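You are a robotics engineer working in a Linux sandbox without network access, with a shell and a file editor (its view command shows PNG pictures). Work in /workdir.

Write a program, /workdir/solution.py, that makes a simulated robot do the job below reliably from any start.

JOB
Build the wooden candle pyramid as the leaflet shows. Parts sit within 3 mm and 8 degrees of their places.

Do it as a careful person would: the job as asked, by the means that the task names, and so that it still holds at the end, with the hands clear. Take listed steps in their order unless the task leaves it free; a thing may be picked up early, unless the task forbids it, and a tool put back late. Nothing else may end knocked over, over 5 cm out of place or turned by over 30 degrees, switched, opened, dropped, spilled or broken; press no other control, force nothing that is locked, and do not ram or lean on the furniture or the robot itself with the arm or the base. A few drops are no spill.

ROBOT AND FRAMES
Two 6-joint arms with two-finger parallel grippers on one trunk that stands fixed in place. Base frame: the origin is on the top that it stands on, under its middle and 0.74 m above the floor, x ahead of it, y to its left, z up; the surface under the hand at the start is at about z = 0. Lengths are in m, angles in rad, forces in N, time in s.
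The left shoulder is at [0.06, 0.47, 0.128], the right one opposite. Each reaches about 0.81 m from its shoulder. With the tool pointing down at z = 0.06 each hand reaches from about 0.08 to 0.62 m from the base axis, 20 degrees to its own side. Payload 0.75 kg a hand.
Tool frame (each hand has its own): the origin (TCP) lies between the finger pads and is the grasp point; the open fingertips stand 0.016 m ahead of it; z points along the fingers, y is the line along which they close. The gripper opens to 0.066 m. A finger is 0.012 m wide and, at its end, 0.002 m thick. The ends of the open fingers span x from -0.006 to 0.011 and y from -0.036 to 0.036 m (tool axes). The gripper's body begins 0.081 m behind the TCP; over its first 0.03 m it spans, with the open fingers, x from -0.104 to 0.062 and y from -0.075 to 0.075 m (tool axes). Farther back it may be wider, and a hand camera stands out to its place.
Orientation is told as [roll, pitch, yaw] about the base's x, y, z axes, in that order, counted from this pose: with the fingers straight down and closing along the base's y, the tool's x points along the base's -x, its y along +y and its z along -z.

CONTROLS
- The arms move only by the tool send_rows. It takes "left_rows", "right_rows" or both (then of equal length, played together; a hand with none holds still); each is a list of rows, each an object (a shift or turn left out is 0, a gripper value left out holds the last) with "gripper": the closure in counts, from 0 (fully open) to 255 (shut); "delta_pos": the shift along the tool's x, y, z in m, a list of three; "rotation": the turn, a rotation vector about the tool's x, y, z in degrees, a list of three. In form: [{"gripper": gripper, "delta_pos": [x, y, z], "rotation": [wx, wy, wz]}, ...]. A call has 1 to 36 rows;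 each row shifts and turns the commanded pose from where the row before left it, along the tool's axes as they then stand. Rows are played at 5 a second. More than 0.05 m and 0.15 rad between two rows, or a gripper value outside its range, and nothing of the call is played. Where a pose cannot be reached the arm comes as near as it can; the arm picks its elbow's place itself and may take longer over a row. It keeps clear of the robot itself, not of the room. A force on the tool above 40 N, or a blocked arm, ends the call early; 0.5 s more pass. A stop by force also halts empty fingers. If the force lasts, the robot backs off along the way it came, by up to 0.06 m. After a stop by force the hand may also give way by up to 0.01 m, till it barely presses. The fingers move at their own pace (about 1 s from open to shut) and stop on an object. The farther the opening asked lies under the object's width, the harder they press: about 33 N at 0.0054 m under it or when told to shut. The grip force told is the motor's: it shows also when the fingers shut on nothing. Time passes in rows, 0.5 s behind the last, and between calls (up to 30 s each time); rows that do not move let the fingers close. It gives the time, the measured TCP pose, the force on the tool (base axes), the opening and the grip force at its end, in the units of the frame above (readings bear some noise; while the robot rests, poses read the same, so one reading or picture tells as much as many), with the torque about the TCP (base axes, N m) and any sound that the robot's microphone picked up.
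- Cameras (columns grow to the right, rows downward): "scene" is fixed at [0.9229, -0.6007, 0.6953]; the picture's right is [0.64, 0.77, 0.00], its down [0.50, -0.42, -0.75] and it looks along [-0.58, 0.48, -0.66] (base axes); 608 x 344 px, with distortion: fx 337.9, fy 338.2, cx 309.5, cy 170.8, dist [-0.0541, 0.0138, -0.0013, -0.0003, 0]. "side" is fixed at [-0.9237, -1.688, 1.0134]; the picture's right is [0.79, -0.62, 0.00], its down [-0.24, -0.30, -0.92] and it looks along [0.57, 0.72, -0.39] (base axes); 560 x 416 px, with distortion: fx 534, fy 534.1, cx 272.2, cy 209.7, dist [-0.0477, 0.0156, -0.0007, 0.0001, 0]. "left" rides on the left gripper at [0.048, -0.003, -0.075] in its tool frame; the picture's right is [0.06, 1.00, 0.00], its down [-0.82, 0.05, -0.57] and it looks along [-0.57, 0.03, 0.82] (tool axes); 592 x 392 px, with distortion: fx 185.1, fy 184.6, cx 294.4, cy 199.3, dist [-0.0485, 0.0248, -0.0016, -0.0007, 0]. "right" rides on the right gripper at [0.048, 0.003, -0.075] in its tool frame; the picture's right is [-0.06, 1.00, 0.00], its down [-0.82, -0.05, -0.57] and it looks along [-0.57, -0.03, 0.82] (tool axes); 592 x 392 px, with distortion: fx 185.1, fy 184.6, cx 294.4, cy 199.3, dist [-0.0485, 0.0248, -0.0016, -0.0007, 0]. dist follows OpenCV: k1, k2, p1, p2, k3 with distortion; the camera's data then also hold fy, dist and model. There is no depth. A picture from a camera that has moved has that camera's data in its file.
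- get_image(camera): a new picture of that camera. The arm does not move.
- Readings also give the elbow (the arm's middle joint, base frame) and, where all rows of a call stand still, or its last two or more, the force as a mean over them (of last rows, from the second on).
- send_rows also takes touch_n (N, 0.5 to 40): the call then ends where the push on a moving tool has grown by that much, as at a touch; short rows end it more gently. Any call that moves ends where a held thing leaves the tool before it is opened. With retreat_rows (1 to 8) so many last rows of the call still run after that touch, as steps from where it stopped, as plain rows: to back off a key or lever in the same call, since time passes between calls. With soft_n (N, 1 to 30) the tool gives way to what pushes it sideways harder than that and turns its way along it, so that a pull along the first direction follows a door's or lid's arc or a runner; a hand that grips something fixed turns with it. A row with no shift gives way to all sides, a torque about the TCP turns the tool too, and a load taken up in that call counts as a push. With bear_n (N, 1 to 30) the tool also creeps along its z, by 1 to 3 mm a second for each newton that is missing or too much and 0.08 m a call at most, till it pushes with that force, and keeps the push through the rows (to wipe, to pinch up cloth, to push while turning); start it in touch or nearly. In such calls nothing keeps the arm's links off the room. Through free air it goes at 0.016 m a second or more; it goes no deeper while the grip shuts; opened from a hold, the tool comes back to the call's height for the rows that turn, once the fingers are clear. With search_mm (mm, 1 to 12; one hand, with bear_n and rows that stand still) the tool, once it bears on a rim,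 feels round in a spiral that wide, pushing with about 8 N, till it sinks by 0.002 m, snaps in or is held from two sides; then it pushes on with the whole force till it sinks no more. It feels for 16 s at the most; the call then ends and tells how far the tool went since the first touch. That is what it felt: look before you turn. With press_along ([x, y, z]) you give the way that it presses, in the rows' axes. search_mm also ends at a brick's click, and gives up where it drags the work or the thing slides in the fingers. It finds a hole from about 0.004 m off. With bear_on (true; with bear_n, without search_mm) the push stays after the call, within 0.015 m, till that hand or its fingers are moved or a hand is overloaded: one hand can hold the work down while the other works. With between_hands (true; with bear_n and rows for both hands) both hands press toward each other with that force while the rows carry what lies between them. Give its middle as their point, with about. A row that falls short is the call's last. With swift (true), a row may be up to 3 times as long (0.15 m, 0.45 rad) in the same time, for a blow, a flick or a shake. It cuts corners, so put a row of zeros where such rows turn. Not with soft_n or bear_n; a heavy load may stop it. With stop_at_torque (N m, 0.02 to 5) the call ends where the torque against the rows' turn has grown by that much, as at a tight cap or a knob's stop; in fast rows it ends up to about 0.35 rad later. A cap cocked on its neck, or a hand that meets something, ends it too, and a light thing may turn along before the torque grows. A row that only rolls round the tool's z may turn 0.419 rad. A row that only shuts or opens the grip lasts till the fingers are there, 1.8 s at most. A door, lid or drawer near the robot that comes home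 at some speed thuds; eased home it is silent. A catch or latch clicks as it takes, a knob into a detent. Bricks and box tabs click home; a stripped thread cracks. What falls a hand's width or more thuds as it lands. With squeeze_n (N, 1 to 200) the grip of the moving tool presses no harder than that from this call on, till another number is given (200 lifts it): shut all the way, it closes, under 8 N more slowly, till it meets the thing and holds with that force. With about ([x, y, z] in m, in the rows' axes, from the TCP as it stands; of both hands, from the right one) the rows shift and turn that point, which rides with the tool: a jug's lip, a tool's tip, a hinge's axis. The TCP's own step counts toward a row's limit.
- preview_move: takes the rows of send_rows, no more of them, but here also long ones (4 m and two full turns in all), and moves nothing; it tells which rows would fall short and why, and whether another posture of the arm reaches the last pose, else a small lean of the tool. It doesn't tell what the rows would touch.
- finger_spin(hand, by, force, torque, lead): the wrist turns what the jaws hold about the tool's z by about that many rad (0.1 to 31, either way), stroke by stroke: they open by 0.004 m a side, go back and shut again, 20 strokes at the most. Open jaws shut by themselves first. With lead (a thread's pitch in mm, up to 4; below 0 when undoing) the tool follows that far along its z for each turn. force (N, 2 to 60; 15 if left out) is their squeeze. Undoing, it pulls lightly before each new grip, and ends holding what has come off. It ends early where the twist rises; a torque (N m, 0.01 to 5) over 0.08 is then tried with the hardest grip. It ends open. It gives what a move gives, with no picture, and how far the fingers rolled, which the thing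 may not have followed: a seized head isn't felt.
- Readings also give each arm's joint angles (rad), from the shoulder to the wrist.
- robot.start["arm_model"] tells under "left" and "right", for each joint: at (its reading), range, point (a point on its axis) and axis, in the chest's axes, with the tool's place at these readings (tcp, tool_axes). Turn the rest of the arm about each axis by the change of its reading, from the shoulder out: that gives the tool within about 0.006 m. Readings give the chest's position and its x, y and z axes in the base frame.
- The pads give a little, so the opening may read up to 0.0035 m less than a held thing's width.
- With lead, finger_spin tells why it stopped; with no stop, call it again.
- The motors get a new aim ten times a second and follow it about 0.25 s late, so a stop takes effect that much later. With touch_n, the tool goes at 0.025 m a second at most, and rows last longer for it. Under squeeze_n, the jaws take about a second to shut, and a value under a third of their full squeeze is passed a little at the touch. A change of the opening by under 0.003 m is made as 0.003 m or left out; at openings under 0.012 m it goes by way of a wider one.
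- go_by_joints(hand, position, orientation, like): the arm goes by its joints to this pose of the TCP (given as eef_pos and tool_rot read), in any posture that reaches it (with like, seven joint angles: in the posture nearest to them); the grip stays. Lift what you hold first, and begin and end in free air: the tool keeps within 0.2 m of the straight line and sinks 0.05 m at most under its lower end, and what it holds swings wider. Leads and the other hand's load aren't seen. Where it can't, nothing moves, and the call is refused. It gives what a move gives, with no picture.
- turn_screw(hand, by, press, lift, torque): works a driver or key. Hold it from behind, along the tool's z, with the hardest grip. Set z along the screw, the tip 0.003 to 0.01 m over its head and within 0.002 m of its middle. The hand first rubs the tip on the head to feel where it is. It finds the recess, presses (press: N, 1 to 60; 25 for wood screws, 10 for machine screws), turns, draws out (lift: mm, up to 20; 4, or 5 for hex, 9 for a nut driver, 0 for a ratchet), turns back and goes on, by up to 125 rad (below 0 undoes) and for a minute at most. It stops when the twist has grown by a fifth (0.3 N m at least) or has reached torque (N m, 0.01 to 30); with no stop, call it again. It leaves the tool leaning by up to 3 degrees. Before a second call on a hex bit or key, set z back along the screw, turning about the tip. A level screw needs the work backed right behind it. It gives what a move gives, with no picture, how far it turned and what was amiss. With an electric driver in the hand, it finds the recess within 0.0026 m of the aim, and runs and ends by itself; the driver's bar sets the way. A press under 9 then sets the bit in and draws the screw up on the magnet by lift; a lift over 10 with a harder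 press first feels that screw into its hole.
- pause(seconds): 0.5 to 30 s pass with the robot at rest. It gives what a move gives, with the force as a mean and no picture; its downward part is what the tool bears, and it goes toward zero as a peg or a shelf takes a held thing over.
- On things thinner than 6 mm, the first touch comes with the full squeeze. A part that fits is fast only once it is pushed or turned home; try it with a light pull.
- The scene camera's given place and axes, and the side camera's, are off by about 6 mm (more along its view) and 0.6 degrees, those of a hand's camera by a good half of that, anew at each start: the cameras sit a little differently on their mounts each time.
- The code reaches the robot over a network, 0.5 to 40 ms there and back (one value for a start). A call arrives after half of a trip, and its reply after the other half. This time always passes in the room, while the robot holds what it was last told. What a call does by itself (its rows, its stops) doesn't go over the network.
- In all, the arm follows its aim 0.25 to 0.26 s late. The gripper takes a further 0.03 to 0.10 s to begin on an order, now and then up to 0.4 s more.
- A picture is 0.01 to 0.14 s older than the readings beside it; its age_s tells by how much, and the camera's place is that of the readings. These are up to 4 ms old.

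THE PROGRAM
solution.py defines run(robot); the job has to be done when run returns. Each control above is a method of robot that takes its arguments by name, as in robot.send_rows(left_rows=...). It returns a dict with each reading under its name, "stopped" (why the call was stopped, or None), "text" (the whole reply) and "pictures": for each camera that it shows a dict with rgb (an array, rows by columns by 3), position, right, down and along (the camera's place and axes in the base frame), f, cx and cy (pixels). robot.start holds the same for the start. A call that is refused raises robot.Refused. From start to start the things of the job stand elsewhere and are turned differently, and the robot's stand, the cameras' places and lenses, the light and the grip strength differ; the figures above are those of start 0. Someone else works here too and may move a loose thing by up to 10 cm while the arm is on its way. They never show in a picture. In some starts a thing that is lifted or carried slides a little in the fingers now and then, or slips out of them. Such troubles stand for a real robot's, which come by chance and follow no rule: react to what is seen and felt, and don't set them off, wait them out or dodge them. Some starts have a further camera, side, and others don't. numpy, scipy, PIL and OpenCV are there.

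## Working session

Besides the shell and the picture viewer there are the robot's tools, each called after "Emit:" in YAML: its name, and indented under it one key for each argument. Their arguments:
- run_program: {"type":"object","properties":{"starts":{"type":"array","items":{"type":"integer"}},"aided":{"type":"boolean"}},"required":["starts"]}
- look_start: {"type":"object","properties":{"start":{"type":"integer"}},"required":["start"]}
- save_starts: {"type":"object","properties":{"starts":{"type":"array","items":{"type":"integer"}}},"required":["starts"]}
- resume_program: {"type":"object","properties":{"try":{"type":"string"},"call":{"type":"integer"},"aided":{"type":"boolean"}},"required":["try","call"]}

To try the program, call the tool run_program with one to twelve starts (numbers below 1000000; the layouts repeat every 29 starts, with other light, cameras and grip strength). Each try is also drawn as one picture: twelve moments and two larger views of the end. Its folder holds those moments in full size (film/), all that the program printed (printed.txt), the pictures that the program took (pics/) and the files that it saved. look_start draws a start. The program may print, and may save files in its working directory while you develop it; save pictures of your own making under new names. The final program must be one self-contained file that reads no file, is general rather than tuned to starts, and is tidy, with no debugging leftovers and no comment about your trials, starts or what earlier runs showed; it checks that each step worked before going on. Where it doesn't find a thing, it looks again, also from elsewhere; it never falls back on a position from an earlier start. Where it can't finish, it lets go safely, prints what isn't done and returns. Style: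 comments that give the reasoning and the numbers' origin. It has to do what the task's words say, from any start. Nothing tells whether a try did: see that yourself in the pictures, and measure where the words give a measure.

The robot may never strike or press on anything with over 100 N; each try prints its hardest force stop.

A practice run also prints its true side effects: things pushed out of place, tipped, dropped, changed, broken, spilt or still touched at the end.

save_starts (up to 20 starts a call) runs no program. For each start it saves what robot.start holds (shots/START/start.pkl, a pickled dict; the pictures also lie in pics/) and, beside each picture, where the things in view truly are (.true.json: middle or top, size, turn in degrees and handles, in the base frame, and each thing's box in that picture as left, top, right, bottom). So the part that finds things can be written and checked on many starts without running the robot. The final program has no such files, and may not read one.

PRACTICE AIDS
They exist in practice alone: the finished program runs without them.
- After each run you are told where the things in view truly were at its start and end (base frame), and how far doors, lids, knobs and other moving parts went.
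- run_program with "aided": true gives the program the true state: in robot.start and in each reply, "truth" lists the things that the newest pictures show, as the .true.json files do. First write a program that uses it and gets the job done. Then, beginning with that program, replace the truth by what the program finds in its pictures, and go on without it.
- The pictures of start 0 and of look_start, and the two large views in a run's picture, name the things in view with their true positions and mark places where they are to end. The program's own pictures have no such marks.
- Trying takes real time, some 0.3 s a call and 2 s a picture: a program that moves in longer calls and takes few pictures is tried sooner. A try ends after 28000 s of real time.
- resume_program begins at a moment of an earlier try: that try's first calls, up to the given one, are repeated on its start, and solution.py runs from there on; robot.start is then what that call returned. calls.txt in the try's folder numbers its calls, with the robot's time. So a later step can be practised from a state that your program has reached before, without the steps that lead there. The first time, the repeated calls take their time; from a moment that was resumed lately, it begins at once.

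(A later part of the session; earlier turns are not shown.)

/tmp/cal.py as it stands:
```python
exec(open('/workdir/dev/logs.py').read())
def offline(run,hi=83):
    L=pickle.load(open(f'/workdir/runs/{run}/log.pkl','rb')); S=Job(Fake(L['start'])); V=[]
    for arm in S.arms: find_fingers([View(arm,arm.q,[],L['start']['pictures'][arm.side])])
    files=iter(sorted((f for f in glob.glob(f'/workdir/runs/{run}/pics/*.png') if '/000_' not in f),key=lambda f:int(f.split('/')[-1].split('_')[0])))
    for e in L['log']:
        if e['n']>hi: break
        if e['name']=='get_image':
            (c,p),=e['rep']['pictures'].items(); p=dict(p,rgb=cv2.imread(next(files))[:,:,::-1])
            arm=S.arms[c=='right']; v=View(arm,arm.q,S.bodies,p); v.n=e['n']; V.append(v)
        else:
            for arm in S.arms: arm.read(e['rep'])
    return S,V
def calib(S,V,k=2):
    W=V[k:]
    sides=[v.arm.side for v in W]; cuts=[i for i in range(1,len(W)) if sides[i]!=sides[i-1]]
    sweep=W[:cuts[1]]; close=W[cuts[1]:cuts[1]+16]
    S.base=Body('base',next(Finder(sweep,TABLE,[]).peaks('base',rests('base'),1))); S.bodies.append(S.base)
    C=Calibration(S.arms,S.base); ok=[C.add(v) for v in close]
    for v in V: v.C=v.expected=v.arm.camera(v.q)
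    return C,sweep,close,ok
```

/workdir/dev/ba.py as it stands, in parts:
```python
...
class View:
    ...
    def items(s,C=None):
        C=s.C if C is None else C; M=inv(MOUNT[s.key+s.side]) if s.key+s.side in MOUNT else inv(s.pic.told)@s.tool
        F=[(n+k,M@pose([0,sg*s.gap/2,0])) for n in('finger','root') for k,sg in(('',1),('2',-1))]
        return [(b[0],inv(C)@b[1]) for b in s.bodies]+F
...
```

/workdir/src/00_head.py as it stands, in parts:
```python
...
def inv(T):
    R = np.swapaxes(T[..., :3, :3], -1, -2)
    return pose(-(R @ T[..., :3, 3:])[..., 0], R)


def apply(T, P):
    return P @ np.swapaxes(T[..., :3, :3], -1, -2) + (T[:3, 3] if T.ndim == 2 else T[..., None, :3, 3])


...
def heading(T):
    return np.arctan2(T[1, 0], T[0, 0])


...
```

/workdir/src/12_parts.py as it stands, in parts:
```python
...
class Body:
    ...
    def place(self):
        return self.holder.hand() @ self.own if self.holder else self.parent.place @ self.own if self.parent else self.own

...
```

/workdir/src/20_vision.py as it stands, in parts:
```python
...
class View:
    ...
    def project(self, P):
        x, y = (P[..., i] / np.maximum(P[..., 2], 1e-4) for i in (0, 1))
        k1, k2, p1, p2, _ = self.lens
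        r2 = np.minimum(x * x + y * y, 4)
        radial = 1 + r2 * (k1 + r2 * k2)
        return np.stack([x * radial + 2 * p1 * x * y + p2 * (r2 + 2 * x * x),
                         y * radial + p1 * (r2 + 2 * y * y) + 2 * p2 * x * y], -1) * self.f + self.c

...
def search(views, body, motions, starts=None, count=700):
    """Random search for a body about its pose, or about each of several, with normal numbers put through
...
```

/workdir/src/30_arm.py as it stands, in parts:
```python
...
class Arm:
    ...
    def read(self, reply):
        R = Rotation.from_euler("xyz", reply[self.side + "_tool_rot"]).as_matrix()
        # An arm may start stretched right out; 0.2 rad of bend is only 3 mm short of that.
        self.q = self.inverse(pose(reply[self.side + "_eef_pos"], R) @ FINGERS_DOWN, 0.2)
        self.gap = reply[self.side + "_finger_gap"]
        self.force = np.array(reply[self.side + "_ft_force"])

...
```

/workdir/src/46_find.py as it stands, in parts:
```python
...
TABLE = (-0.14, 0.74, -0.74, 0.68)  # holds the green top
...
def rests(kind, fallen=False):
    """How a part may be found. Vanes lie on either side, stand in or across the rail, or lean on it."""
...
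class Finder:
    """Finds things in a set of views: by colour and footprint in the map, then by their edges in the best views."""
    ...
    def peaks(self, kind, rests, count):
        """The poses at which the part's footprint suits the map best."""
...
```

View /workdir/v/a.png

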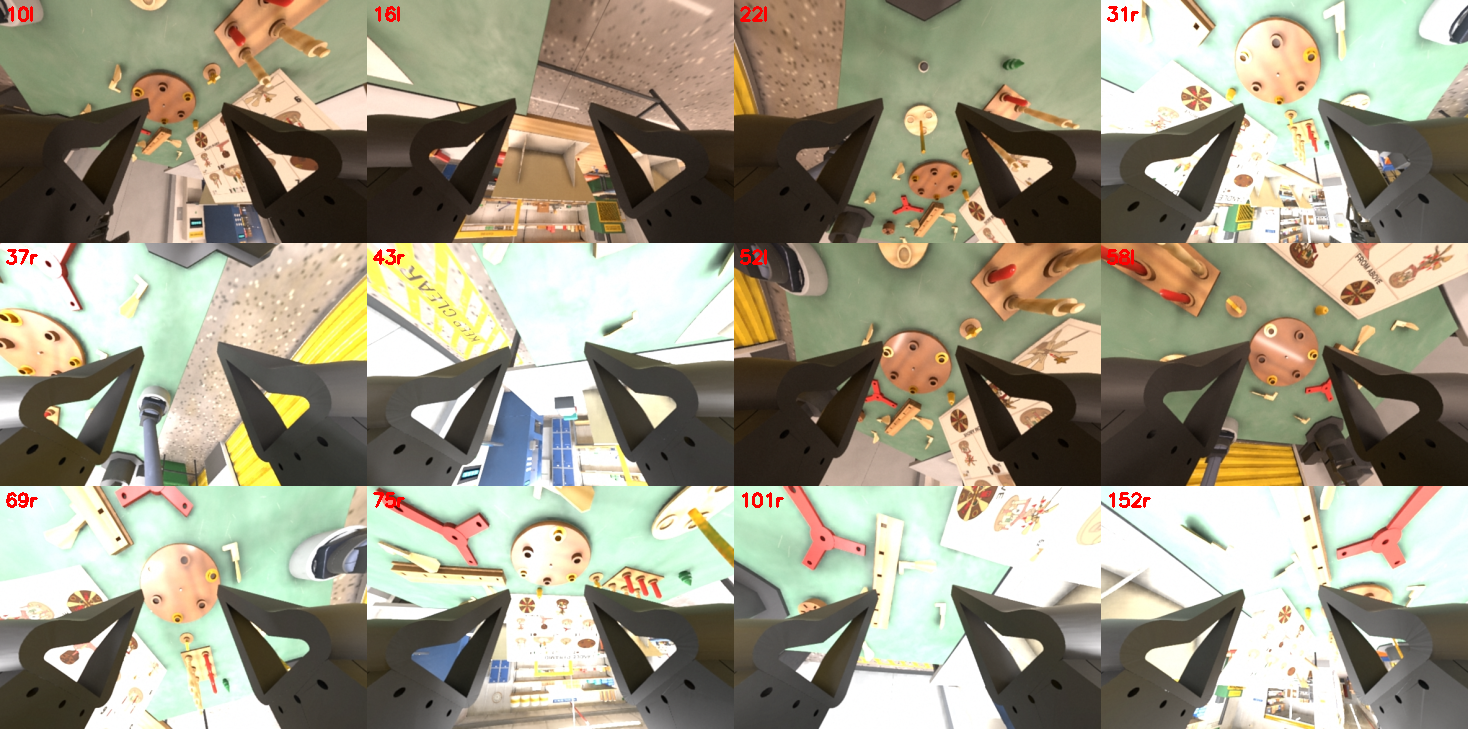

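```bash
cd /workdir && cat > /tmp/expo.py <<'E'
import glob,cv2,numpy as np,re
rows={}
for f in glob.glob('/workdir/shots/*/pics/*_left.png')+glob.glob('/workdir/shots/*/pics/*_right.png')+glob.glob('/workdir/runs/*/pics/000_left.png')+glob.glob('/workdir/runs/*/pics/000_right.png'):
    s=int(re.search(r'(?:shots/|_start)(\d+)',f).group(1)); side='l' if 'left' in f else 'r'
    im=cv2.imread(f)[:,:,::-1]; some=im[:220:4,::4].reshape(-1,3).astype(float)
    g=some[(some[:,1]>1.06*some[:,0])&(some[:,1]>some[:,2])&(some[:,1]>45)]
    if len(g)>100: rows[s,side]=(np.median(g,0),(some.max(1)>252).mean(),len(g))
L=sorted(rows.items(),key=lambda r:r[1][0][1])
print(len(L)); print(np.percentile([r[1][0][1] for r in L],[0,2,5,10,25,50,75,90,95,98,100]))
for k,v in L[:8]+L[-14:]: print(k,v[0],round(v[1],2),v[2])
E
python /tmp/expo.py; ls shots | wc -l; du -sh shots runs; df -h /workdir | tail -1
```

```text
196
[105.  117.9 127.  136.  144.  153.  163.  171.  178.  184.4 254. ]
(4, 'l') [ 84. 105.  87.] 0.0 5154
(69, 'r') [ 99. 115.  93.] 0.0 4742
(114, 'l') [ 95. 116.  97.] 0.0 5048
(58, 'r') [ 91. 117. 101.] 0.0 4779
(63, 'r') [101. 118.  94.] 0.0 4312
(73, 'l') [ 99. 121. 100.] 0.0 5314
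(86, 'l') [101. 123. 102.] 0.0 4167
(62, 'l') [ 96. 123. 104.] 0.0 5433
(111, 'l') [147. 176. 148.] 0.03 5364
(70, 'r') [145. 176. 148.] 0.08 4602
(102, 'r') [145. 177. 150.] 0.05 4918
(0, 'r') [146. 178. 150.] 0.04 4796
(12, 'r') [148. 178. 147.] 0.11 3783
(60, 'l') [144. 179. 160.] 0.01 4795
(24, 'l') [147. 181. 151.] 0.04 5078
(22, 'l') [151. 181. 152.] 0.04 5141
(0, 'l') [156. 183. 149.] 0.05 4359
(61, 'r') [148. 184. 154.] 0.03 5203
(121, 'r') [159. 188. 150.] 0.06 5063
(75, 'r') [163. 197. 164.] 0.09 4030
(6, 'r') [159. 201. 177.] 0.11 4308
(127, 'r') [210. 254. 225.] 0.58 4245
40
158M	shots
15G	runs
/dev/vda        252G   16G   66G  20% /
```

Emit:
save_starts:
  starts: [1000,1001,1002,1003,1004,1005,1006,1007,1008,1009,1010,1011,1012,1013,1014,1015,1016,1017,1018,1019]

```text
shots/1000: start.pkl, pics/000_scene.true.json, pics/000_right.true.json, pics/000_left.true.json, pics/000_side.true.json
shots/1001: start.pkl, pics/000_scene.true.json, pics/000_right.true.json, pics/000_left.true.json, pics/000_side.true.json
shots/1002: start.pkl, pics/000_scene.true.json, pics/000_right.true.json, pics/000_left.true.json, pics/000_side.true.json
shots/1003: start.pkl, pics/000_scene.true.json, pics/000_right.true.json, pics/000_left.true.json, pics/000_side.true.json
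shots/1004: start.pkl, pics/000_scene.true.json, pics/000_right.true.json, pics/000_left.true.json, pics/000_side.true.json
shots/1005: start.pkl, pics/000_scene.true.json, pics/000_right.true.json, pics/000_left.true.json, pics/000_side.true.json
shots/1006: start.pkl, pics/000_scene.true.json, pics/000_right.true.json, pics/000_left.true.json, pics/000_side.true.json
shots/1007: start.pkl, pics/000_scene.true.json, pics/000_right.true.json, pics/000_left.true.json, pics/000_side.true.json
shots/1008: start.pkl, pics/000_scene.true.json, pics/000_right.true.json, pics/000_left.true.json, pics/000_side.true.json
shots/1009: start.pkl, pics/000_scene.true.json, pics/000_right.true.json, pics/000_left.true.json, pics/000_side.true.json
shots/1010: start.pkl, pics/000_scene.true.json, pics/000_right.true.json, pics/000_left.true.json, pics/000_side.true.json
shots/1011: start.pkl, pics/000_scene.true.json, pics/000_right.true.json, pics/000_left.true.json, pics/000_side.true.json
shots/1012: start.pkl, pics/000_scene.true.json, pics/000_right.true.json, pics/000_left.true.json, pics/000_side.true.json
shots/1013: start.pkl, pics/000_scene.true.json, pics/000_right.true.json, pics/000_left.true.json, pics/000_side.true.json
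shots/1014: start.pkl, pics/000_scene.true.json, pics/000_right.true.json, pics/000_left.true.json, pics/000_side.true.json
shots/1015: start.pkl, pics/000_scene.true.json, pics/000_right.true.json, pics/000_left.true.json, pics/000_side.true.json
shots/1016: start.pkl, pics/000_scene.true.json, pics/000_right.true.json, pics/000_left.true.json, pics/000_side.true.json
shots/1017: start.pkl, pics/000_scene.true.json, pics/000_right.true.json, pics/000_left.true.json, pics/000_side.true.json
shots/1018: start.pkl, pics/000_scene.true.json, pics/000_right.true.json, pics/000_left.true.json, pics/000_side.true.json
shots/1019: start.pkl, pics/000_scene.true.json, pics/000_right.true.json, pics/000_left.true.json, pics/000_side.true.json
```

Emit:
save_starts:
  starts: [1020,1021,1022,1023,1024,1025,1026,1027,1028,1029,1030,1031,1032,1033,1034,1035,1036,1037,1038,1039]

```text
shots/1020: start.pkl, pics/000_scene.true.json, pics/000_right.true.json, pics/000_left.true.json, pics/000_side.true.json
shots/1021: start.pkl, pics/000_scene.true.json, pics/000_right.true.json, pics/000_left.true.json, pics/000_side.true.json
shots/1022: start.pkl, pics/000_scene.true.json, pics/000_right.true.json, pics/000_left.true.json, pics/000_side.true.json
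shots/1023: start.pkl, pics/000_scene.true.json, pics/000_right.true.json, pics/000_left.true.json, pics/000_side.true.json
shots/1024: start.pkl, pics/000_scene.true.json, pics/000_right.true.json, pics/000_left.true.json, pics/000_side.true.json
shots/1025: start.pkl, pics/000_scene.true.json, pics/000_right.true.json, pics/000_left.true.json, pics/000_side.true.json
shots/1026: start.pkl, pics/000_scene.true.json, pics/000_right.true.json, pics/000_left.true.json, pics/000_side.true.json
shots/1027: start.pkl, pics/000_scene.true.json, pics/000_right.true.json, pics/000_left.true.json, pics/000_side.true.json
shots/1028: start.pkl, pics/000_scene.true.json, pics/000_right.true.json, pics/000_left.true.json, pics/000_side.true.json
shots/1029: start.pkl, pics/000_scene.true.json, pics/000_right.true.json, pics/000_left.true.json, pics/000_side.true.json
shots/1030: start.pkl, pics/000_scene.true.json, pics/000_right.true.json, pics/000_left.true.json, pics/000_side.true.json
shots/1031: start.pkl, pics/000_scene.true.json, pics/000_right.true.json, pics/000_left.true.json, pics/000_side.true.json
shots/1032: start.pkl, pics/000_scene.true.json, pics/000_right.true.json, pics/000_left.true.json, pics/000_side.true.json
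shots/1033: start.pkl, pics/000_scene.true.json, pics/000_right.true.json, pics/000_left.true.json, pics/000_side.true.json
shots/1034: start.pkl, pics/000_scene.true.json, pics/000_right.true.json, pics/000_left.true.json, pics/000_side.true.json
shots/1035: start.pkl, pics/000_scene.true.json, pics/000_right.true.json, pics/000_left.true.json, pics/000_side.true.json
shots/1036: start.pkl, pics/000_scene.true.json, pics/000_right.true.json, pics/000_left.true.json, pics/000_side.true.json
shots/1037: start.pkl, pics/000_scene.true.json, pics/000_right.true.json, pics/000_left.true.json, pics/000_side.true.json
shots/1038: start.pkl, pics/000_scene.true.json, pics/000_right.true.json, pics/000_left.true.json, pics/000_side.true.json
shots/1039: start.pkl, pics/000_scene.true.json, pics/000_right.true.json, pics/000_left.true.json, pics/000_side.true.json
```

Emit:
save_starts:
  starts: [1040,1041,1042,1043,1044,1045,1046,1047,1048,1049,1050,1051,1052,1053,1054,1055,1056,1057,1058,1059]

```text
shots/1040: start.pkl, pics/000_scene.true.json, pics/000_right.true.json, pics/000_left.true.json, pics/000_side.true.json
shots/1041: start.pkl, pics/000_scene.true.json, pics/000_right.true.json, pics/000_left.true.json, pics/000_side.true.json
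shots/1042: start.pkl, pics/000_scene.true.json, pics/000_right.true.json, pics/000_left.true.json, pics/000_side.true.json
shots/1043: start.pkl, pics/000_scene.true.json, pics/000_right.true.json, pics/000_left.true.json, pics/000_side.true.json
shots/1044: start.pkl, pics/000_scene.true.json, pics/000_right.true.json, pics/000_left.true.json, pics/000_side.true.json
shots/1045: start.pkl, pics/000_scene.true.json, pics/000_right.true.json, pics/000_left.true.json, pics/000_side.true.json
shots/1046: start.pkl, pics/000_scene.true.json, pics/000_right.true.json, pics/000_left.true.json, pics/000_side.true.json
shots/1047: start.pkl, pics/000_scene.true.json, pics/000_right.true.json, pics/000_left.true.json, pics/000_side.true.json
shots/1048: start.pkl, pics/000_scene.true.json, pics/000_right.true.json, pics/000_left.true.json, pics/000_side.true.json
shots/1049: start.pkl, pics/000_scene.true.json, pics/000_right.true.json, pics/000_left.true.json, pics/000_side.true.json
shots/1050: start.pkl, pics/000_scene.true.json, pics/000_right.true.json, pics/000_left.true.json, pics/000_side.true.json
shots/1051: start.pkl, pics/000_scene.true.json, pics/000_right.true.json, pics/000_left.true.json, pics/000_side.true.json
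shots/1052: start.pkl, pics/000_scene.true.json, pics/000_right.true.json, pics/000_left.true.json, pics/000_side.true.json
shots/1053: start.pkl, pics/000_scene.true.json, pics/000_right.true.json, pics/000_left.true.json, pics/000_side.true.json
shots/1054: start.pkl, pics/000_scene.true.json, pics/000_right.true.json, pics/000_left.true.json, pics/000_side.true.json
shots/1055: start.pkl, pics/000_scene.true.json, pics/000_right.true.json, pics/000_left.true.json, pics/000_side.true.json
shots/1056: start.pkl, pics/000_scene.true.json, pics/000_right.true.json, pics/000_left.true.json, pics/000_side.true.json
shots/1057: start.pkl, pics/000_scene.true.json, pics/000_right.true.json, pics/000_left.true.json, pics/000_side.true.json
shots/1058: start.pkl, pics/000_scene.true.json, pics/000_right.true.json, pics/000_left.true.json, pics/000_side.true.json
shots/1059: start.pkl, pics/000_scene.true.json, pics/000_right.true.json, pics/000_left.true.json, pics/000_side.true.json
```

Emit:
save_starts:
  starts: [1060,1061,1062,1063,1064,1065,1066,1067,1068,1069,1070,1071,1072,1073,1074,1075,1076,1077,1078,1079]

```text
shots/1060: start.pkl, pics/000_scene.true.json, pics/000_right.true.json, pics/000_left.true.json, pics/000_side.true.json
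shots/1061: start.pkl, pics/000_scene.true.json, pics/000_right.true.json, pics/000_left.true.json, pics/000_side.true.json
shots/1062: start.pkl, pics/000_scene.true.json, pics/000_right.true.json, pics/000_left.true.json, pics/000_side.true.json
shots/1063: start.pkl, pics/000_scene.true.json, pics/000_right.true.json, pics/000_left.true.json, pics/000_side.true.json
shots/1064: start.pkl, pics/000_scene.true.json, pics/000_right.true.json, pics/000_left.true.json, pics/000_side.true.json
shots/1065: start.pkl, pics/000_scene.true.json, pics/000_right.true.json, pics/000_left.true.json, pics/000_side.true.json
shots/1066: start.pkl, pics/000_scene.true.json, pics/000_right.true.json, pics/000_left.true.json, pics/000_side.true.json
shots/1067: start.pkl, pics/000_scene.true.json, pics/000_right.true.json, pics/000_left.true.json, pics/000_side.true.json
shots/1068: start.pkl, pics/000_scene.true.json, pics/000_right.true.json, pics/000_left.true.json, pics/000_side.true.json
shots/1069: start.pkl, pics/000_scene.true.json, pics/000_right.true.json, pics/000_left.true.json, pics/000_side.true.json
shots/1070: start.pkl, pics/000_scene.true.json, pics/000_right.true.json, pics/000_left.true.json, pics/000_side.true.json
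shots/1071: start.pkl, pics/000_scene.true.json, pics/000_right.true.json, pics/000_left.true.json, pics/000_side.true.json
shots/1072: start.pkl, pics/000_scene.true.json, pics/000_right.true.json, pics/000_left.true.json, pics/000_side.true.json
shots/1073: start.pkl, pics/000_scene.true.json, pics/000_right.true.json, pics/000_left.true.json, pics/000_side.true.json
shots/1074: start.pkl, pics/000_scene.true.json, pics/000_right.true.json, pics/000_left.true.json, pics/000_side.true.json
shots/1075: start.pkl, pics/000_scene.true.json, pics/000_right.true.json, pics/000_left.true.json, pics/000_side.true.json
shots/1076: start.pkl, pics/000_scene.true.json, pics/000_right.true.json, pics/000_left.true.json, pics/000_side.true.json
shots/1077: start.pkl, pics/000_scene.true.json, pics/000_right.true.json, pics/000_left.true.json, pics/000_side.true.json
shots/1078: start.pkl, pics/000_scene.true.json, pics/000_right.true.json, pics/000_left.true.json, pics/000_side.true.json
shots/1079: start.pkl, pics/000_scene.true.json, pics/000_right.true.json, pics/000_left.true.json, pics/000_side.true.json
```

Emit:
save_starts:
  starts: [1080,1081,1082,1083,1084,1085,1086,1087,1088,1089,1090,1091,1092,1093,1094,1095,1096,1097,1098,1099]

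```text
shots/1080: start.pkl, pics/000_scene.true.json, pics/000_right.true.json, pics/000_left.true.json, pics/000_side.true.json
shots/1081: start.pkl, pics/000_scene.true.json, pics/000_right.true.json, pics/000_left.true.json, pics/000_side.true.json
shots/1082: start.pkl, pics/000_scene.true.json, pics/000_right.true.json, pics/000_left.true.json, pics/000_side.true.json
shots/1083: start.pkl, pics/000_scene.true.json, pics/000_right.true.json, pics/000_left.true.json, pics/000_side.true.json
shots/1084: start.pkl, pics/000_scene.true.json, pics/000_right.true.json, pics/000_left.true.json, pics/000_side.true.json
shots/1085: start.pkl, pics/000_scene.true.json, pics/000_right.true.json, pics/000_left.true.json, pics/000_side.true.json
shots/1086: start.pkl, pics/000_scene.true.json, pics/000_right.true.json, pics/000_left.true.json, pics/000_side.true.json
shots/1087: start.pkl, pics/000_scene.true.json, pics/000_right.true.json, pics/000_left.true.json, pics/000_side.true.json
shots/1088: start.pkl, pics/000_scene.true.json, pics/000_right.true.json, pics/000_left.true.json, pics/000_side.true.json
shots/1089: start.pkl, pics/000_scene.true.json, pics/000_right.true.json, pics/000_left.true.json, pics/000_side.true.json
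shots/1090: start.pkl, pics/000_scene.true.json, pics/000_right.true.json, pics/000_left.true.json, pics/000_side.true.json
shots/1091: start.pkl, pics/000_scene.true.json, pics/000_right.true.json, pics/000_left.true.json, pics/000_side.true.json
shots/1092: start.pkl, pics/000_scene.true.json, pics/000_right.true.json, pics/000_left.true.json, pics/000_side.true.json
shots/1093: start.pkl, pics/000_scene.true.json, pics/000_right.true.json, pics/000_left.true.json, pics/000_side.true.json
shots/1094: start.pkl, pics/000_scene.true.json, pics/000_right.true.json, pics/000_left.true.json, pics/000_side.true.json
shots/1095: start.pkl, pics/000_scene.true.json, pics/000_right.true.json, pics/000_left.true.json, pics/000_side.true.json
shots/1096: start.pkl, pics/000_scene.true.json, pics/000_right.true.json, pics/000_left.true.json, pics/000_side.true.json
shots/1097: start.pkl, pics/000_scene.true.json, pics/000_right.true.json, pics/000_left.true.json, pics/000_side.true.json
shots/1098: start.pkl, pics/000_scene.true.json, pics/000_right.true.json, pics/000_left.true.json, pics/000_side.true.json
shots/1099: start.pkl, pics/000_scene.true.json, pics/000_right.true.json, pics/000_left.true.json, pics/000_side.true.json
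```

```bash
cd /workdir && python /tmp/expo.py
```

```text
396
[105.   122.8  129.75 135.5  144.   154.   163.   173.   178.   184.1
 254.  ]
(4, 'l') [ 84. 105.  87.] 0.0 5154
(1065, 'l') [ 92. 113.  92.] 0.0 4038
(69, 'r') [ 99. 115.  93.] 0.0 4742
(114, 'l') [ 95. 116.  97.] 0.0 5048
(1013, 'r') [ 97. 117.  95.] 0.0 4074
(58, 'r') [ 91. 117. 101.] 0.0 4779
(63, 'r') [101. 118.  94.] 0.0 4312
(73, 'l') [ 99. 121. 100.] 0.0 5314
(1020, 'r') [150. 181. 152.] 0.05 4945
(1073, 'r') [158. 182. 142.] 0.05 4528
(0, 'l') [156. 183. 149.] 0.05 4359
(1080, 'l') [154. 184. 155.] 0.12 4130
(1040, 'r') [148. 184. 155.] 0.04 5243
(61, 'r') [148. 184. 154.] 0.03 5203
(1011, 'l') [155. 185. 153.] 0.03 5098
(1018, 'r') [152. 185. 160.] 0.08 4158
(1042, 'r') [144. 187. 164.] 0.04 5232
(121, 'r') [159. 188. 150.] 0.06 5063
(75, 'r') [163. 197. 164.] 0.09 4030
(6, 'r') [159. 201. 177.] 0.11 4308
(1088, 'r') [166. 205. 174.] 0.04 5825
(127, 'r') [210. 254. 225.] 0.58 4245
```

```bash
cd /workdir && cat src/45_calibrate.py src/30_arm.py
```

```text
# ---------------------------------------------------------------------------- calibration

def find_fingers(views):
    """Place a camera on its hand from the open fingers in its pictures."""
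    arm, tips = views[0].arm, Body("tips", np.eye(4))
    tips.holder = arm
    for view in views:
        view.near_screens = []
    loose = spread(arm.eye, 4, 0.4)  # the task's error of a hand's camera
    search(views, tips, loose, [tips.own] * 12)  # a single search may settle on one finger alone
    fit(views, {tips: (np.eye(4), loose)}, WIDE_FIT)
    arm.eye = inv(tips.own) @ arm.eye
    arm.calibrate(arm.errors)


class Calibration:
    """Learns both arms' errors from pictures of the base, whose place on the table is learnt with them."""

    # Deviations of an arm's errors, set to give the 2 to 6 degrees and some millimetres that the task tells.
    ARM = np.r_[[0.03] * 6, [0.005] * 3, [0.005] * 3, [0.002] * 3, [0.002] * 3]

    def __init__(self, arms, base):
        self.arms, self.base, self.origin = arms, base, base.own
        self.sizes = np.r_[self.ARM, self.ARM, 0.05, 0.05, 0.5]
        self.x, self.cover = np.zeros(len(self.sizes)), np.eye(len(self.sizes))
        self.sights = []

    def adopt(self, x):
        errors = x * self.sizes
        for k, arm in enumerate(self.arms):
            arm.calibrate(errors[18 * k:18 * k + 18])
        self.base.own = self.origin @ shift(*errors[36:38]) @ turn(2, errors[38])

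    def slopes(self, measure):
        """A measure's value and its slopes by each unknown."""
        values = []
        for nudge in np.vstack([1e-4 * np.eye(len(self.x)), 0 * self.x]):
            self.adopt(self.x + nudge)
            values.append(measure())
        return values[-1], (np.array(values[:-1]) - values[-1]).T / 1e-4

    def misses(self):
        blocks = []
        for arm in self.arms:
            mine = [s for s in self.sights if s[0].arm is arm]
            if mine:
                views, seen, root = zip(*mine)
                miss = change(self.base.own @ np.array(seen), arm.camera(np.array([v.q for v in views])))
                blocks.append(np.einsum("kij,kj->ki", np.array(root), miss))
        return np.vstack(blocks).ravel()

    def solve(self):
        for _ in range(3):
            miss, J = self.slopes(self.misses)
            trust = np.repeat(1 / (1 + (miss.reshape(-1, 6) ** 2).mean(1) / 4), 6)  # a false fit must not drag the rest
            self.cover = np.linalg.inv(J.T @ (J * trust[:, None]) + np.eye(len(self.x)))
            self.x = self.x - self.cover @ (J.T @ (trust * miss) + self.x)
        self.adopt(self.x)

    def add(self, view):
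        """Find the base in this view, within what is still unknown, and learn from it."""
        arm, probe = view.arm, Body("base", self.base.own)
        view.C = arm.camera(view.q)
        _, J = self.slopes(lambda: change(probe.own, view.C @ inv(arm.camera(view.q)) @ self.base.own))
        doubt = np.linalg.cholesky(J @ self.cover @ J.T + np.diag([1e-6] * 3 + [3e-5] * 3))
        turned = np.linalg.norm(doubt[5]) > 0.2
        search([view], probe, doubt * ([[1]] * 5 + [[0.3 if turned else 1]]),
               [probe.own @ turn(2, k * 15 * DEG) for k in (range(-4, 4) if turned else (0, 0))])
        view.C = view.expected = self.base.own @ inv(probe.own) @ view.C
        usual, view.spread = view.spread, spread(shift(z=0.25), 10, 4)
        share, count = fit([view], {self.base: spread(np.eye(4), 0.001, 0.001)})[self.base]
        view.spread = usual
        if share < 0.35 or count < 80:
            return False
        # Edge errors run alike along an outline, and the arm's model itself is good to 0.3 mm and 1.5 mrad.
        doubt = np.linalg.inv(view.firmness / 3 + np.eye(6)) + np.diag([0.3 * MM] * 3 + [0.0012] * 3) ** 2
        self.sights.append((view, inv(self.base.own) @ view.C, np.linalg.cholesky(np.linalg.inv(doubt)).T))
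        self.solve()
        return True
# ---------------------------------------------------------------------------- arms

# Link lengths and joint ranges from robot.start["arm_model"]; the ranges keep a margin, and the
# wrist stays bent one way, so that each pose has a single posture.
SHOULDER, UPPER, FORE, HAND = np.array([0.06, 0.47, 0.128]), np.array([0.05955, 0.0, 0.3]), 0.3, 0.1997
LOWEST = np.array([-3.0, -1.7, 0.45, -2.6, 0.22, -2.95])
HIGHEST = np.array([3.0, 1.15, 2.95, 2.6, 2.1, 2.95])
WIDEST, EMPTY = 66 * MM, 0.6 * MM  # the fingers wide open, and shut on nothing (a blade reads 1.4 mm)
PAD_GIVE = 4.5 * MM  # the opening reads up to 3.5 mm under a held thing's width; 1 mm more for the width's own error
FINGERS_DOWN = np.diag([-1.0, 1.0, -1.0, 1.0])  # the tool at roll = pitch = yaw = 0
# The hand cameras on their mounts as the task tells them (shift, rotation vector).
MOUNTS = {"left": motion([0.048, -0.0029, -0.0747, -0.4901, -0.4620, 1.4593]),
          "right": motion([0.048, 0.0029, -0.0747, -0.4688, -0.4981, 1.5739])}


def outreach(q):
    """How far the wrist is beyond the 50 mm round the shoulder's upright axis, where the arm would whip round."""
    return UPPER[0] * np.cos(q[..., 1]) + UPPER[2] * np.sin(q[..., 1]) + FORE * np.sin(q[..., 1] + q[..., 2]) - 50 * MM


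class Arm:
    """One arm: its kinematics, what is known of their errors, and its motion.

    Joint vectors q are always in terms of the readings. hand(q) is where the fingers then truly are."""

    def __init__(self, robot, side):
        self.robot, self.side = robot, side
        self.sign = 1.0 if side == "left" else -1.0
        self.shoulder = SHOULDER * [1, self.sign, 1]
        self.eye = MOUNTS[side]     # the camera in the fingers' frame
        self.local = np.eye(4)      # what the last look showed of the error that remains at this place
        self.other = None
        self.held, self.width = None, 0.0  # the body in its fingers, and how wide it is there
        self.gain = np.ones(3)      # colour balance of its camera
        self.failures = []          # hand poses at which the present step has gone wrong
        self.trim = np.zeros(6)
        self.calibrate(np.zeros(18))
        self.read(robot.start)
        self.aim = self.q

    def frames(self, q):
        """Elbow, wrist and tool poses of the ideal arm."""
        elbow = pose(self.shoulder) @ turn(2, q[..., 0]) @ turn(1, q[..., 1]) @ pose(UPPER) @ turn(1, q[..., 2])
        wrist = elbow @ shift(z=FORE) @ turn(2, q[..., 3]) @ turn(1, q[..., 4])
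        return elbow, wrist, wrist @ turn(2, q[..., 5]) @ shift(z=HAND)

    def tool(self, q):
        return self.frames(q)[2]

    def inverse(self, T, straightest=None):
        """Joints of the ideal arm for tool poses; NaN out of reach, unless a least bend of the elbow is given."""
        w = T[..., :3, 3] - HAND * T[..., :3, 2] - self.shoulder
        out, upper, rake = np.hypot(w[..., 0], w[..., 1]), np.linalg.norm(UPPER), np.arctan2(UPPER[0], UPPER[2])
        c = (out ** 2 + w[..., 2] ** 2 - upper ** 2 - FORE ** 2) / (2 * upper * FORE)
        c = np.minimum(c, np.cos(straightest)) if straightest else np.where(np.abs(c) <= 1, c, np.nan)
        bend = np.arccos(c)
        q0 = np.arctan2(w[..., 1], w[..., 0])
        q1 = np.arctan2(out, w[..., 2]) - np.arctan2(FORE * np.sin(bend), upper + FORE * c) - rake
        M = turn(1, -q1 - bend - rake) @ turn(2, -q0) @ T
        return np.stack([q0, q1, bend + rake, np.arctan2(M[..., 1, 2], M[..., 0, 2]),
                         np.arccos(np.clip(M[..., 2, 2], -1, 1)), np.arctan2(M[..., 2, 1], -M[..., 2, 0])], -1)

    def calibrate(self, errors):
        """errors: the joints' zeros, the seat of the arm's foot and the seat of the camera (6 each)."""
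        self.errors, self.zeros = errors, errors[:6]
        self.foot = pose(self.shoulder) @ motion(errors[6:12]) @ pose(-self.shoulder)
        self.mount = self.eye @ motion(errors[12:])

    def camera(self, q):
        return self.foot @ self.tool(q + self.zeros) @ self.mount

    def hand(self, q=None):
        return self.local @ self.camera(self.q if q is None else q) @ inv(self.eye)

    def joints(self, H):
        """Readings at which the fingers are at the poses H; NaN where the arm can't get there."""
        q = self.inverse(inv(self.local @ self.foot) @ H @ (self.eye @ inv(self.mount))) - self.zeros
        return np.where((((q > LOWEST) & (q < HIGHEST)).all(-1) & (outreach(q) > 0))[..., None], q, np.nan)

    def read(self, reply):
        R = Rotation.from_euler("xyz", reply[self.side + "_tool_rot"]).as_matrix()
        # An arm may start stretched right out; 0.2 rad of bend is only 3 mm short of that.
        self.q = self.inverse(pose(reply[self.side + "_eef_pos"], R) @ FINGERS_DOWN, 0.2)
        self.gap = reply[self.side + "_finger_gap"]
        self.force = np.array(reply[self.side + "_ft_force"])

    def order(self, q, way):
        """What to command so that the joints come to q, moving in the directions `way` (-1 to 1 each).

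        Each joint sags under its load and sticks within a band of friction. Both were measured by stepping
        to and fro at many postures: in mrad, with the shoulder's load in N m from the links' weights."""
        elbow, wrist, tool = (np.einsum("...i,...i", T[..., :2, 3] - self.shoulder[:2], turn(2, q[..., 0])[..., :2, 0])
                              for T in self.frames(q))
        load = (7.6 * elbow + 8.5 * wrist + 4.0 * tool)[..., None]
        shoulder = np.eye(6)[1]
        sag = np.array([0, 1.5, 6.8, 0, 1.5, 0]) + 3.2 * load * shoulder
        band = np.array([2.3, 8.2, 7.2, 2.6, 3.6, 3.0]) + 1.6 * np.abs(load) * shoulder
        return q + (band * way - sag) * 1e-3 + self.trim

    def sync(self):
        """Make the robot's commanded pose a known one, the one that holds the arm where it is."""
        self.trim = np.zeros(6)
        self.aim = self.order(self.q, 0)
        T = self.tool(self.aim) @ FINGERS_DOWN
        try:
            self.read(self.robot.go_by_joints(hand=self.side, position=T[:3, 3].tolist(),
                                              orientation=Rotation.from_matrix(T[:3, :3]).as_euler("xyz").tolist()))
        except self.robot.Refused:
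            self.aim = self.q

    def solids(self):
        """The arm as an obstacle: shapes with their poses."""
        elbow, wrist, _ = (self.foot @ T for T in self.frames(self.q + self.zeros))
        upper = elbow @ turn(1, np.arctan2(UPPER[0], UPPER[2]) - self.q[2] - self.zeros[2]) @ shift(z=-FORE)
        H = self.hand()
        return [(LINK, upper), (LINK, elbow), (PALM, H)] + [(shape, H @ shift(y=s * self.gap / 2)) for s, shape in FINGERS]

    def send(self, aims, grip=None, **options):
        """Play joint aims as rows, and see that the robot played them all and that nothing fell."""
        for first in range(0, len(aims), 36):
            part = aims[first:first + 36]
            T = self.tool(np.vstack([self.aim, part]))
            rows = [{"delta_pos": d[:3].tolist(), "rotation": (d[3:] / DEG).tolist()} for d in change(T[:-1], T[1:])]
            if grip is not None:
                rows[0]["gripper"] = grip
            try:
                reply = self.robot.send_rows(**{self.side + "_rows": rows}, **options)
            except self.robot.Refused as refusal:
                self.sync()
                raise Trouble(f"the {self.side} arm refused: {refusal}")
            self.aim, why = part[-1], reply["stopped"] or ""
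            arms = [self, self.other]
            for arm in arms:
                arm.read(reply)
            fallen = [arm.held for arm in arms if arm.held and (arm.gap < EMPTY or "left the tool" in why and arm.side + " hand" in why)]
            if why or "out of reach" in reply["text"] or "would meet" in reply["text"] or fallen:
                for body in fallen:
                    body.attach()
                for arm in arms:
                    arm.sync()
                raise Lost(fallen[0]) if fallen else Trouble(f"the {self.side} arm was stopped")

    def follow(self, path, **options):
        """Move through these joints, one row each, and come to rest at the last."""
        steps = np.diff(np.vstack([self.q, path]), axis=0)
        way = np.clip((steps + np.vstack([steps[1:], steps[-1:]])) / 0.003, -1, 1)
        aims = self.order(np.asarray(path), way)
        self.send(np.vstack([aims, aims[-1], self.order(path[-1], 0.5 * way[-1])]), **options)

    def swing(self, stops, **options):
        """Go from one joint vector to the next, at up to 0.035 m and 0.12 rad a row, easing into each."""
        path, here = [], self.q
        for q in stops:
            T = self.tool(np.linspace(here, q, 13))
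            steps = change(T[:-1], T[1:])
            rows = 12 * max(np.linalg.norm(steps[:, :3], axis=1).max() / 0.035, np.linalg.norm(steps[:, 3:], axis=1).max() / 0.12)
            pace = np.r_[0.5, np.ones(int(rows)), 0.6, 0.3, 0.1]
            path += list(here + np.outer(np.cumsum(pace) / pace.sum(), q - here))
            here = q
        self.trim = np.zeros(6)
        self.follow(path, **options)

    def line(self, A, B, step):
        """Joints along the straight way from hand pose A to B, at most `step` apart; NaN where it can't be."""
        d = change(A, B)
        n = 1 + int(max(np.linalg.norm(d[:3]), 0.12 * np.linalg.norm(d[3:])) / step)
        return self.joints(A @ motion(np.outer(np.arange(1, n + 1) / n, d)))

    def glide(self, H, step=8 * MM, slack=7 * MM):
        """Go straight to H. In free air the hand ends within 4 mm of it, or twice that if the arm is stretched out;
        `slack` short of it means that it is held up."""
        path, way = self.line(self.hand(), H, step), unit((H - self.hand())[:3, 3])
        if np.isnan(path).any():
            raise Trouble(f"the {self.side} arm can't reach")
        self.follow(path)
        miss = (H - self.hand())[:3, 3]
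        if max(miss @ way, np.linalg.norm(miss) / 2) > slack:
            self.sync()
            raise Trouble(f"the {self.side} hand is held up")

    def settle(self, H, within=0.5 * MM, step=8 * MM):
        """Glide to H, then take up what friction leaves of the way."""
        self.glide(H, step)
        for _ in range(2):
            if np.linalg.norm(self.hand()[:3, 3] - H[:3, 3]) < within:
                break
            q = self.joints(H)
            self.trim = np.clip(self.trim + 0.4 * (q - self.q), -0.006, 0.006)
            self.follow([q])

    def grip(self, gap, rows=3, **options):
        """Open or shut the fingers where the arm stands; 0.262 mm a count."""
        self.send(np.tile(self.aim, (rows, 1)), grip=counts(gap), **options)


def counts(gap):
    return int(np.clip(round((WIDEST - gap) / 0.000261), 0, 255)) if gap > 0 else 255
```

```bash
cd /workdir && cat > /tmp/v127c.py <<'E'
exec(open('/tmp/cal.py').read())
S,V=offline('034_start127',364)
C,sweep,close,ok=calib(S,V)
print(S.base.place[:3,3])
W=[v for v in V if v.n>299]
print([(v.n,v.arm.side[0]) for v in W])
sw=W[2:-8]
for T in Finder(sw,TABLE,[]).peaks('base',rests('base'),3): print(T[:3,3],np.degrees(heading(T)))
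print(np.degrees(heading(S.base.place)))
for v in W[-8:]: print(v.project(apply(inv(v.C),S.base.place[None,:3,3])).round())
E
python /tmp/v127c.py
```

```text
[ 0.32 -0.07  0.  ]
[(303, 'l'), (305, 'r'), (307, 'l'), (309, 'l'), (311, 'l'), (313, 'l'), (315, 'l'), (317, 'l'), (319, 'l'), (321, 'l'), (323, 'l'), (325, 'l'), (328, 'r'), (330, 'r'), (332, 'r'), (334, 'r'), (336, 'r'), (338, 'r'), (340, 'r'), (342, 'r'), (344, 'r'), (346, 'r'), (349, 'l'), (351, 'l'), (353, 'l'), (355, 'l'), (357, 'l'), (359, 'l'), (361, 'l'), (363, 'l')]
[0.39 0.23 0.  ] 82.52292238392069
[ 0.32 -0.07  0.  ] 34.746493635335035
[0.33 0.24 0.  ] 26.05987022650127
-1.1238154012731625
[[158.  72.]]
[[149. 202.]]
[[233. 243.]]
[[260. 223.]]
[[398. 304.]]
[[325. 216.]]
[[-242. -272.]]
[[274. -59.]]
```

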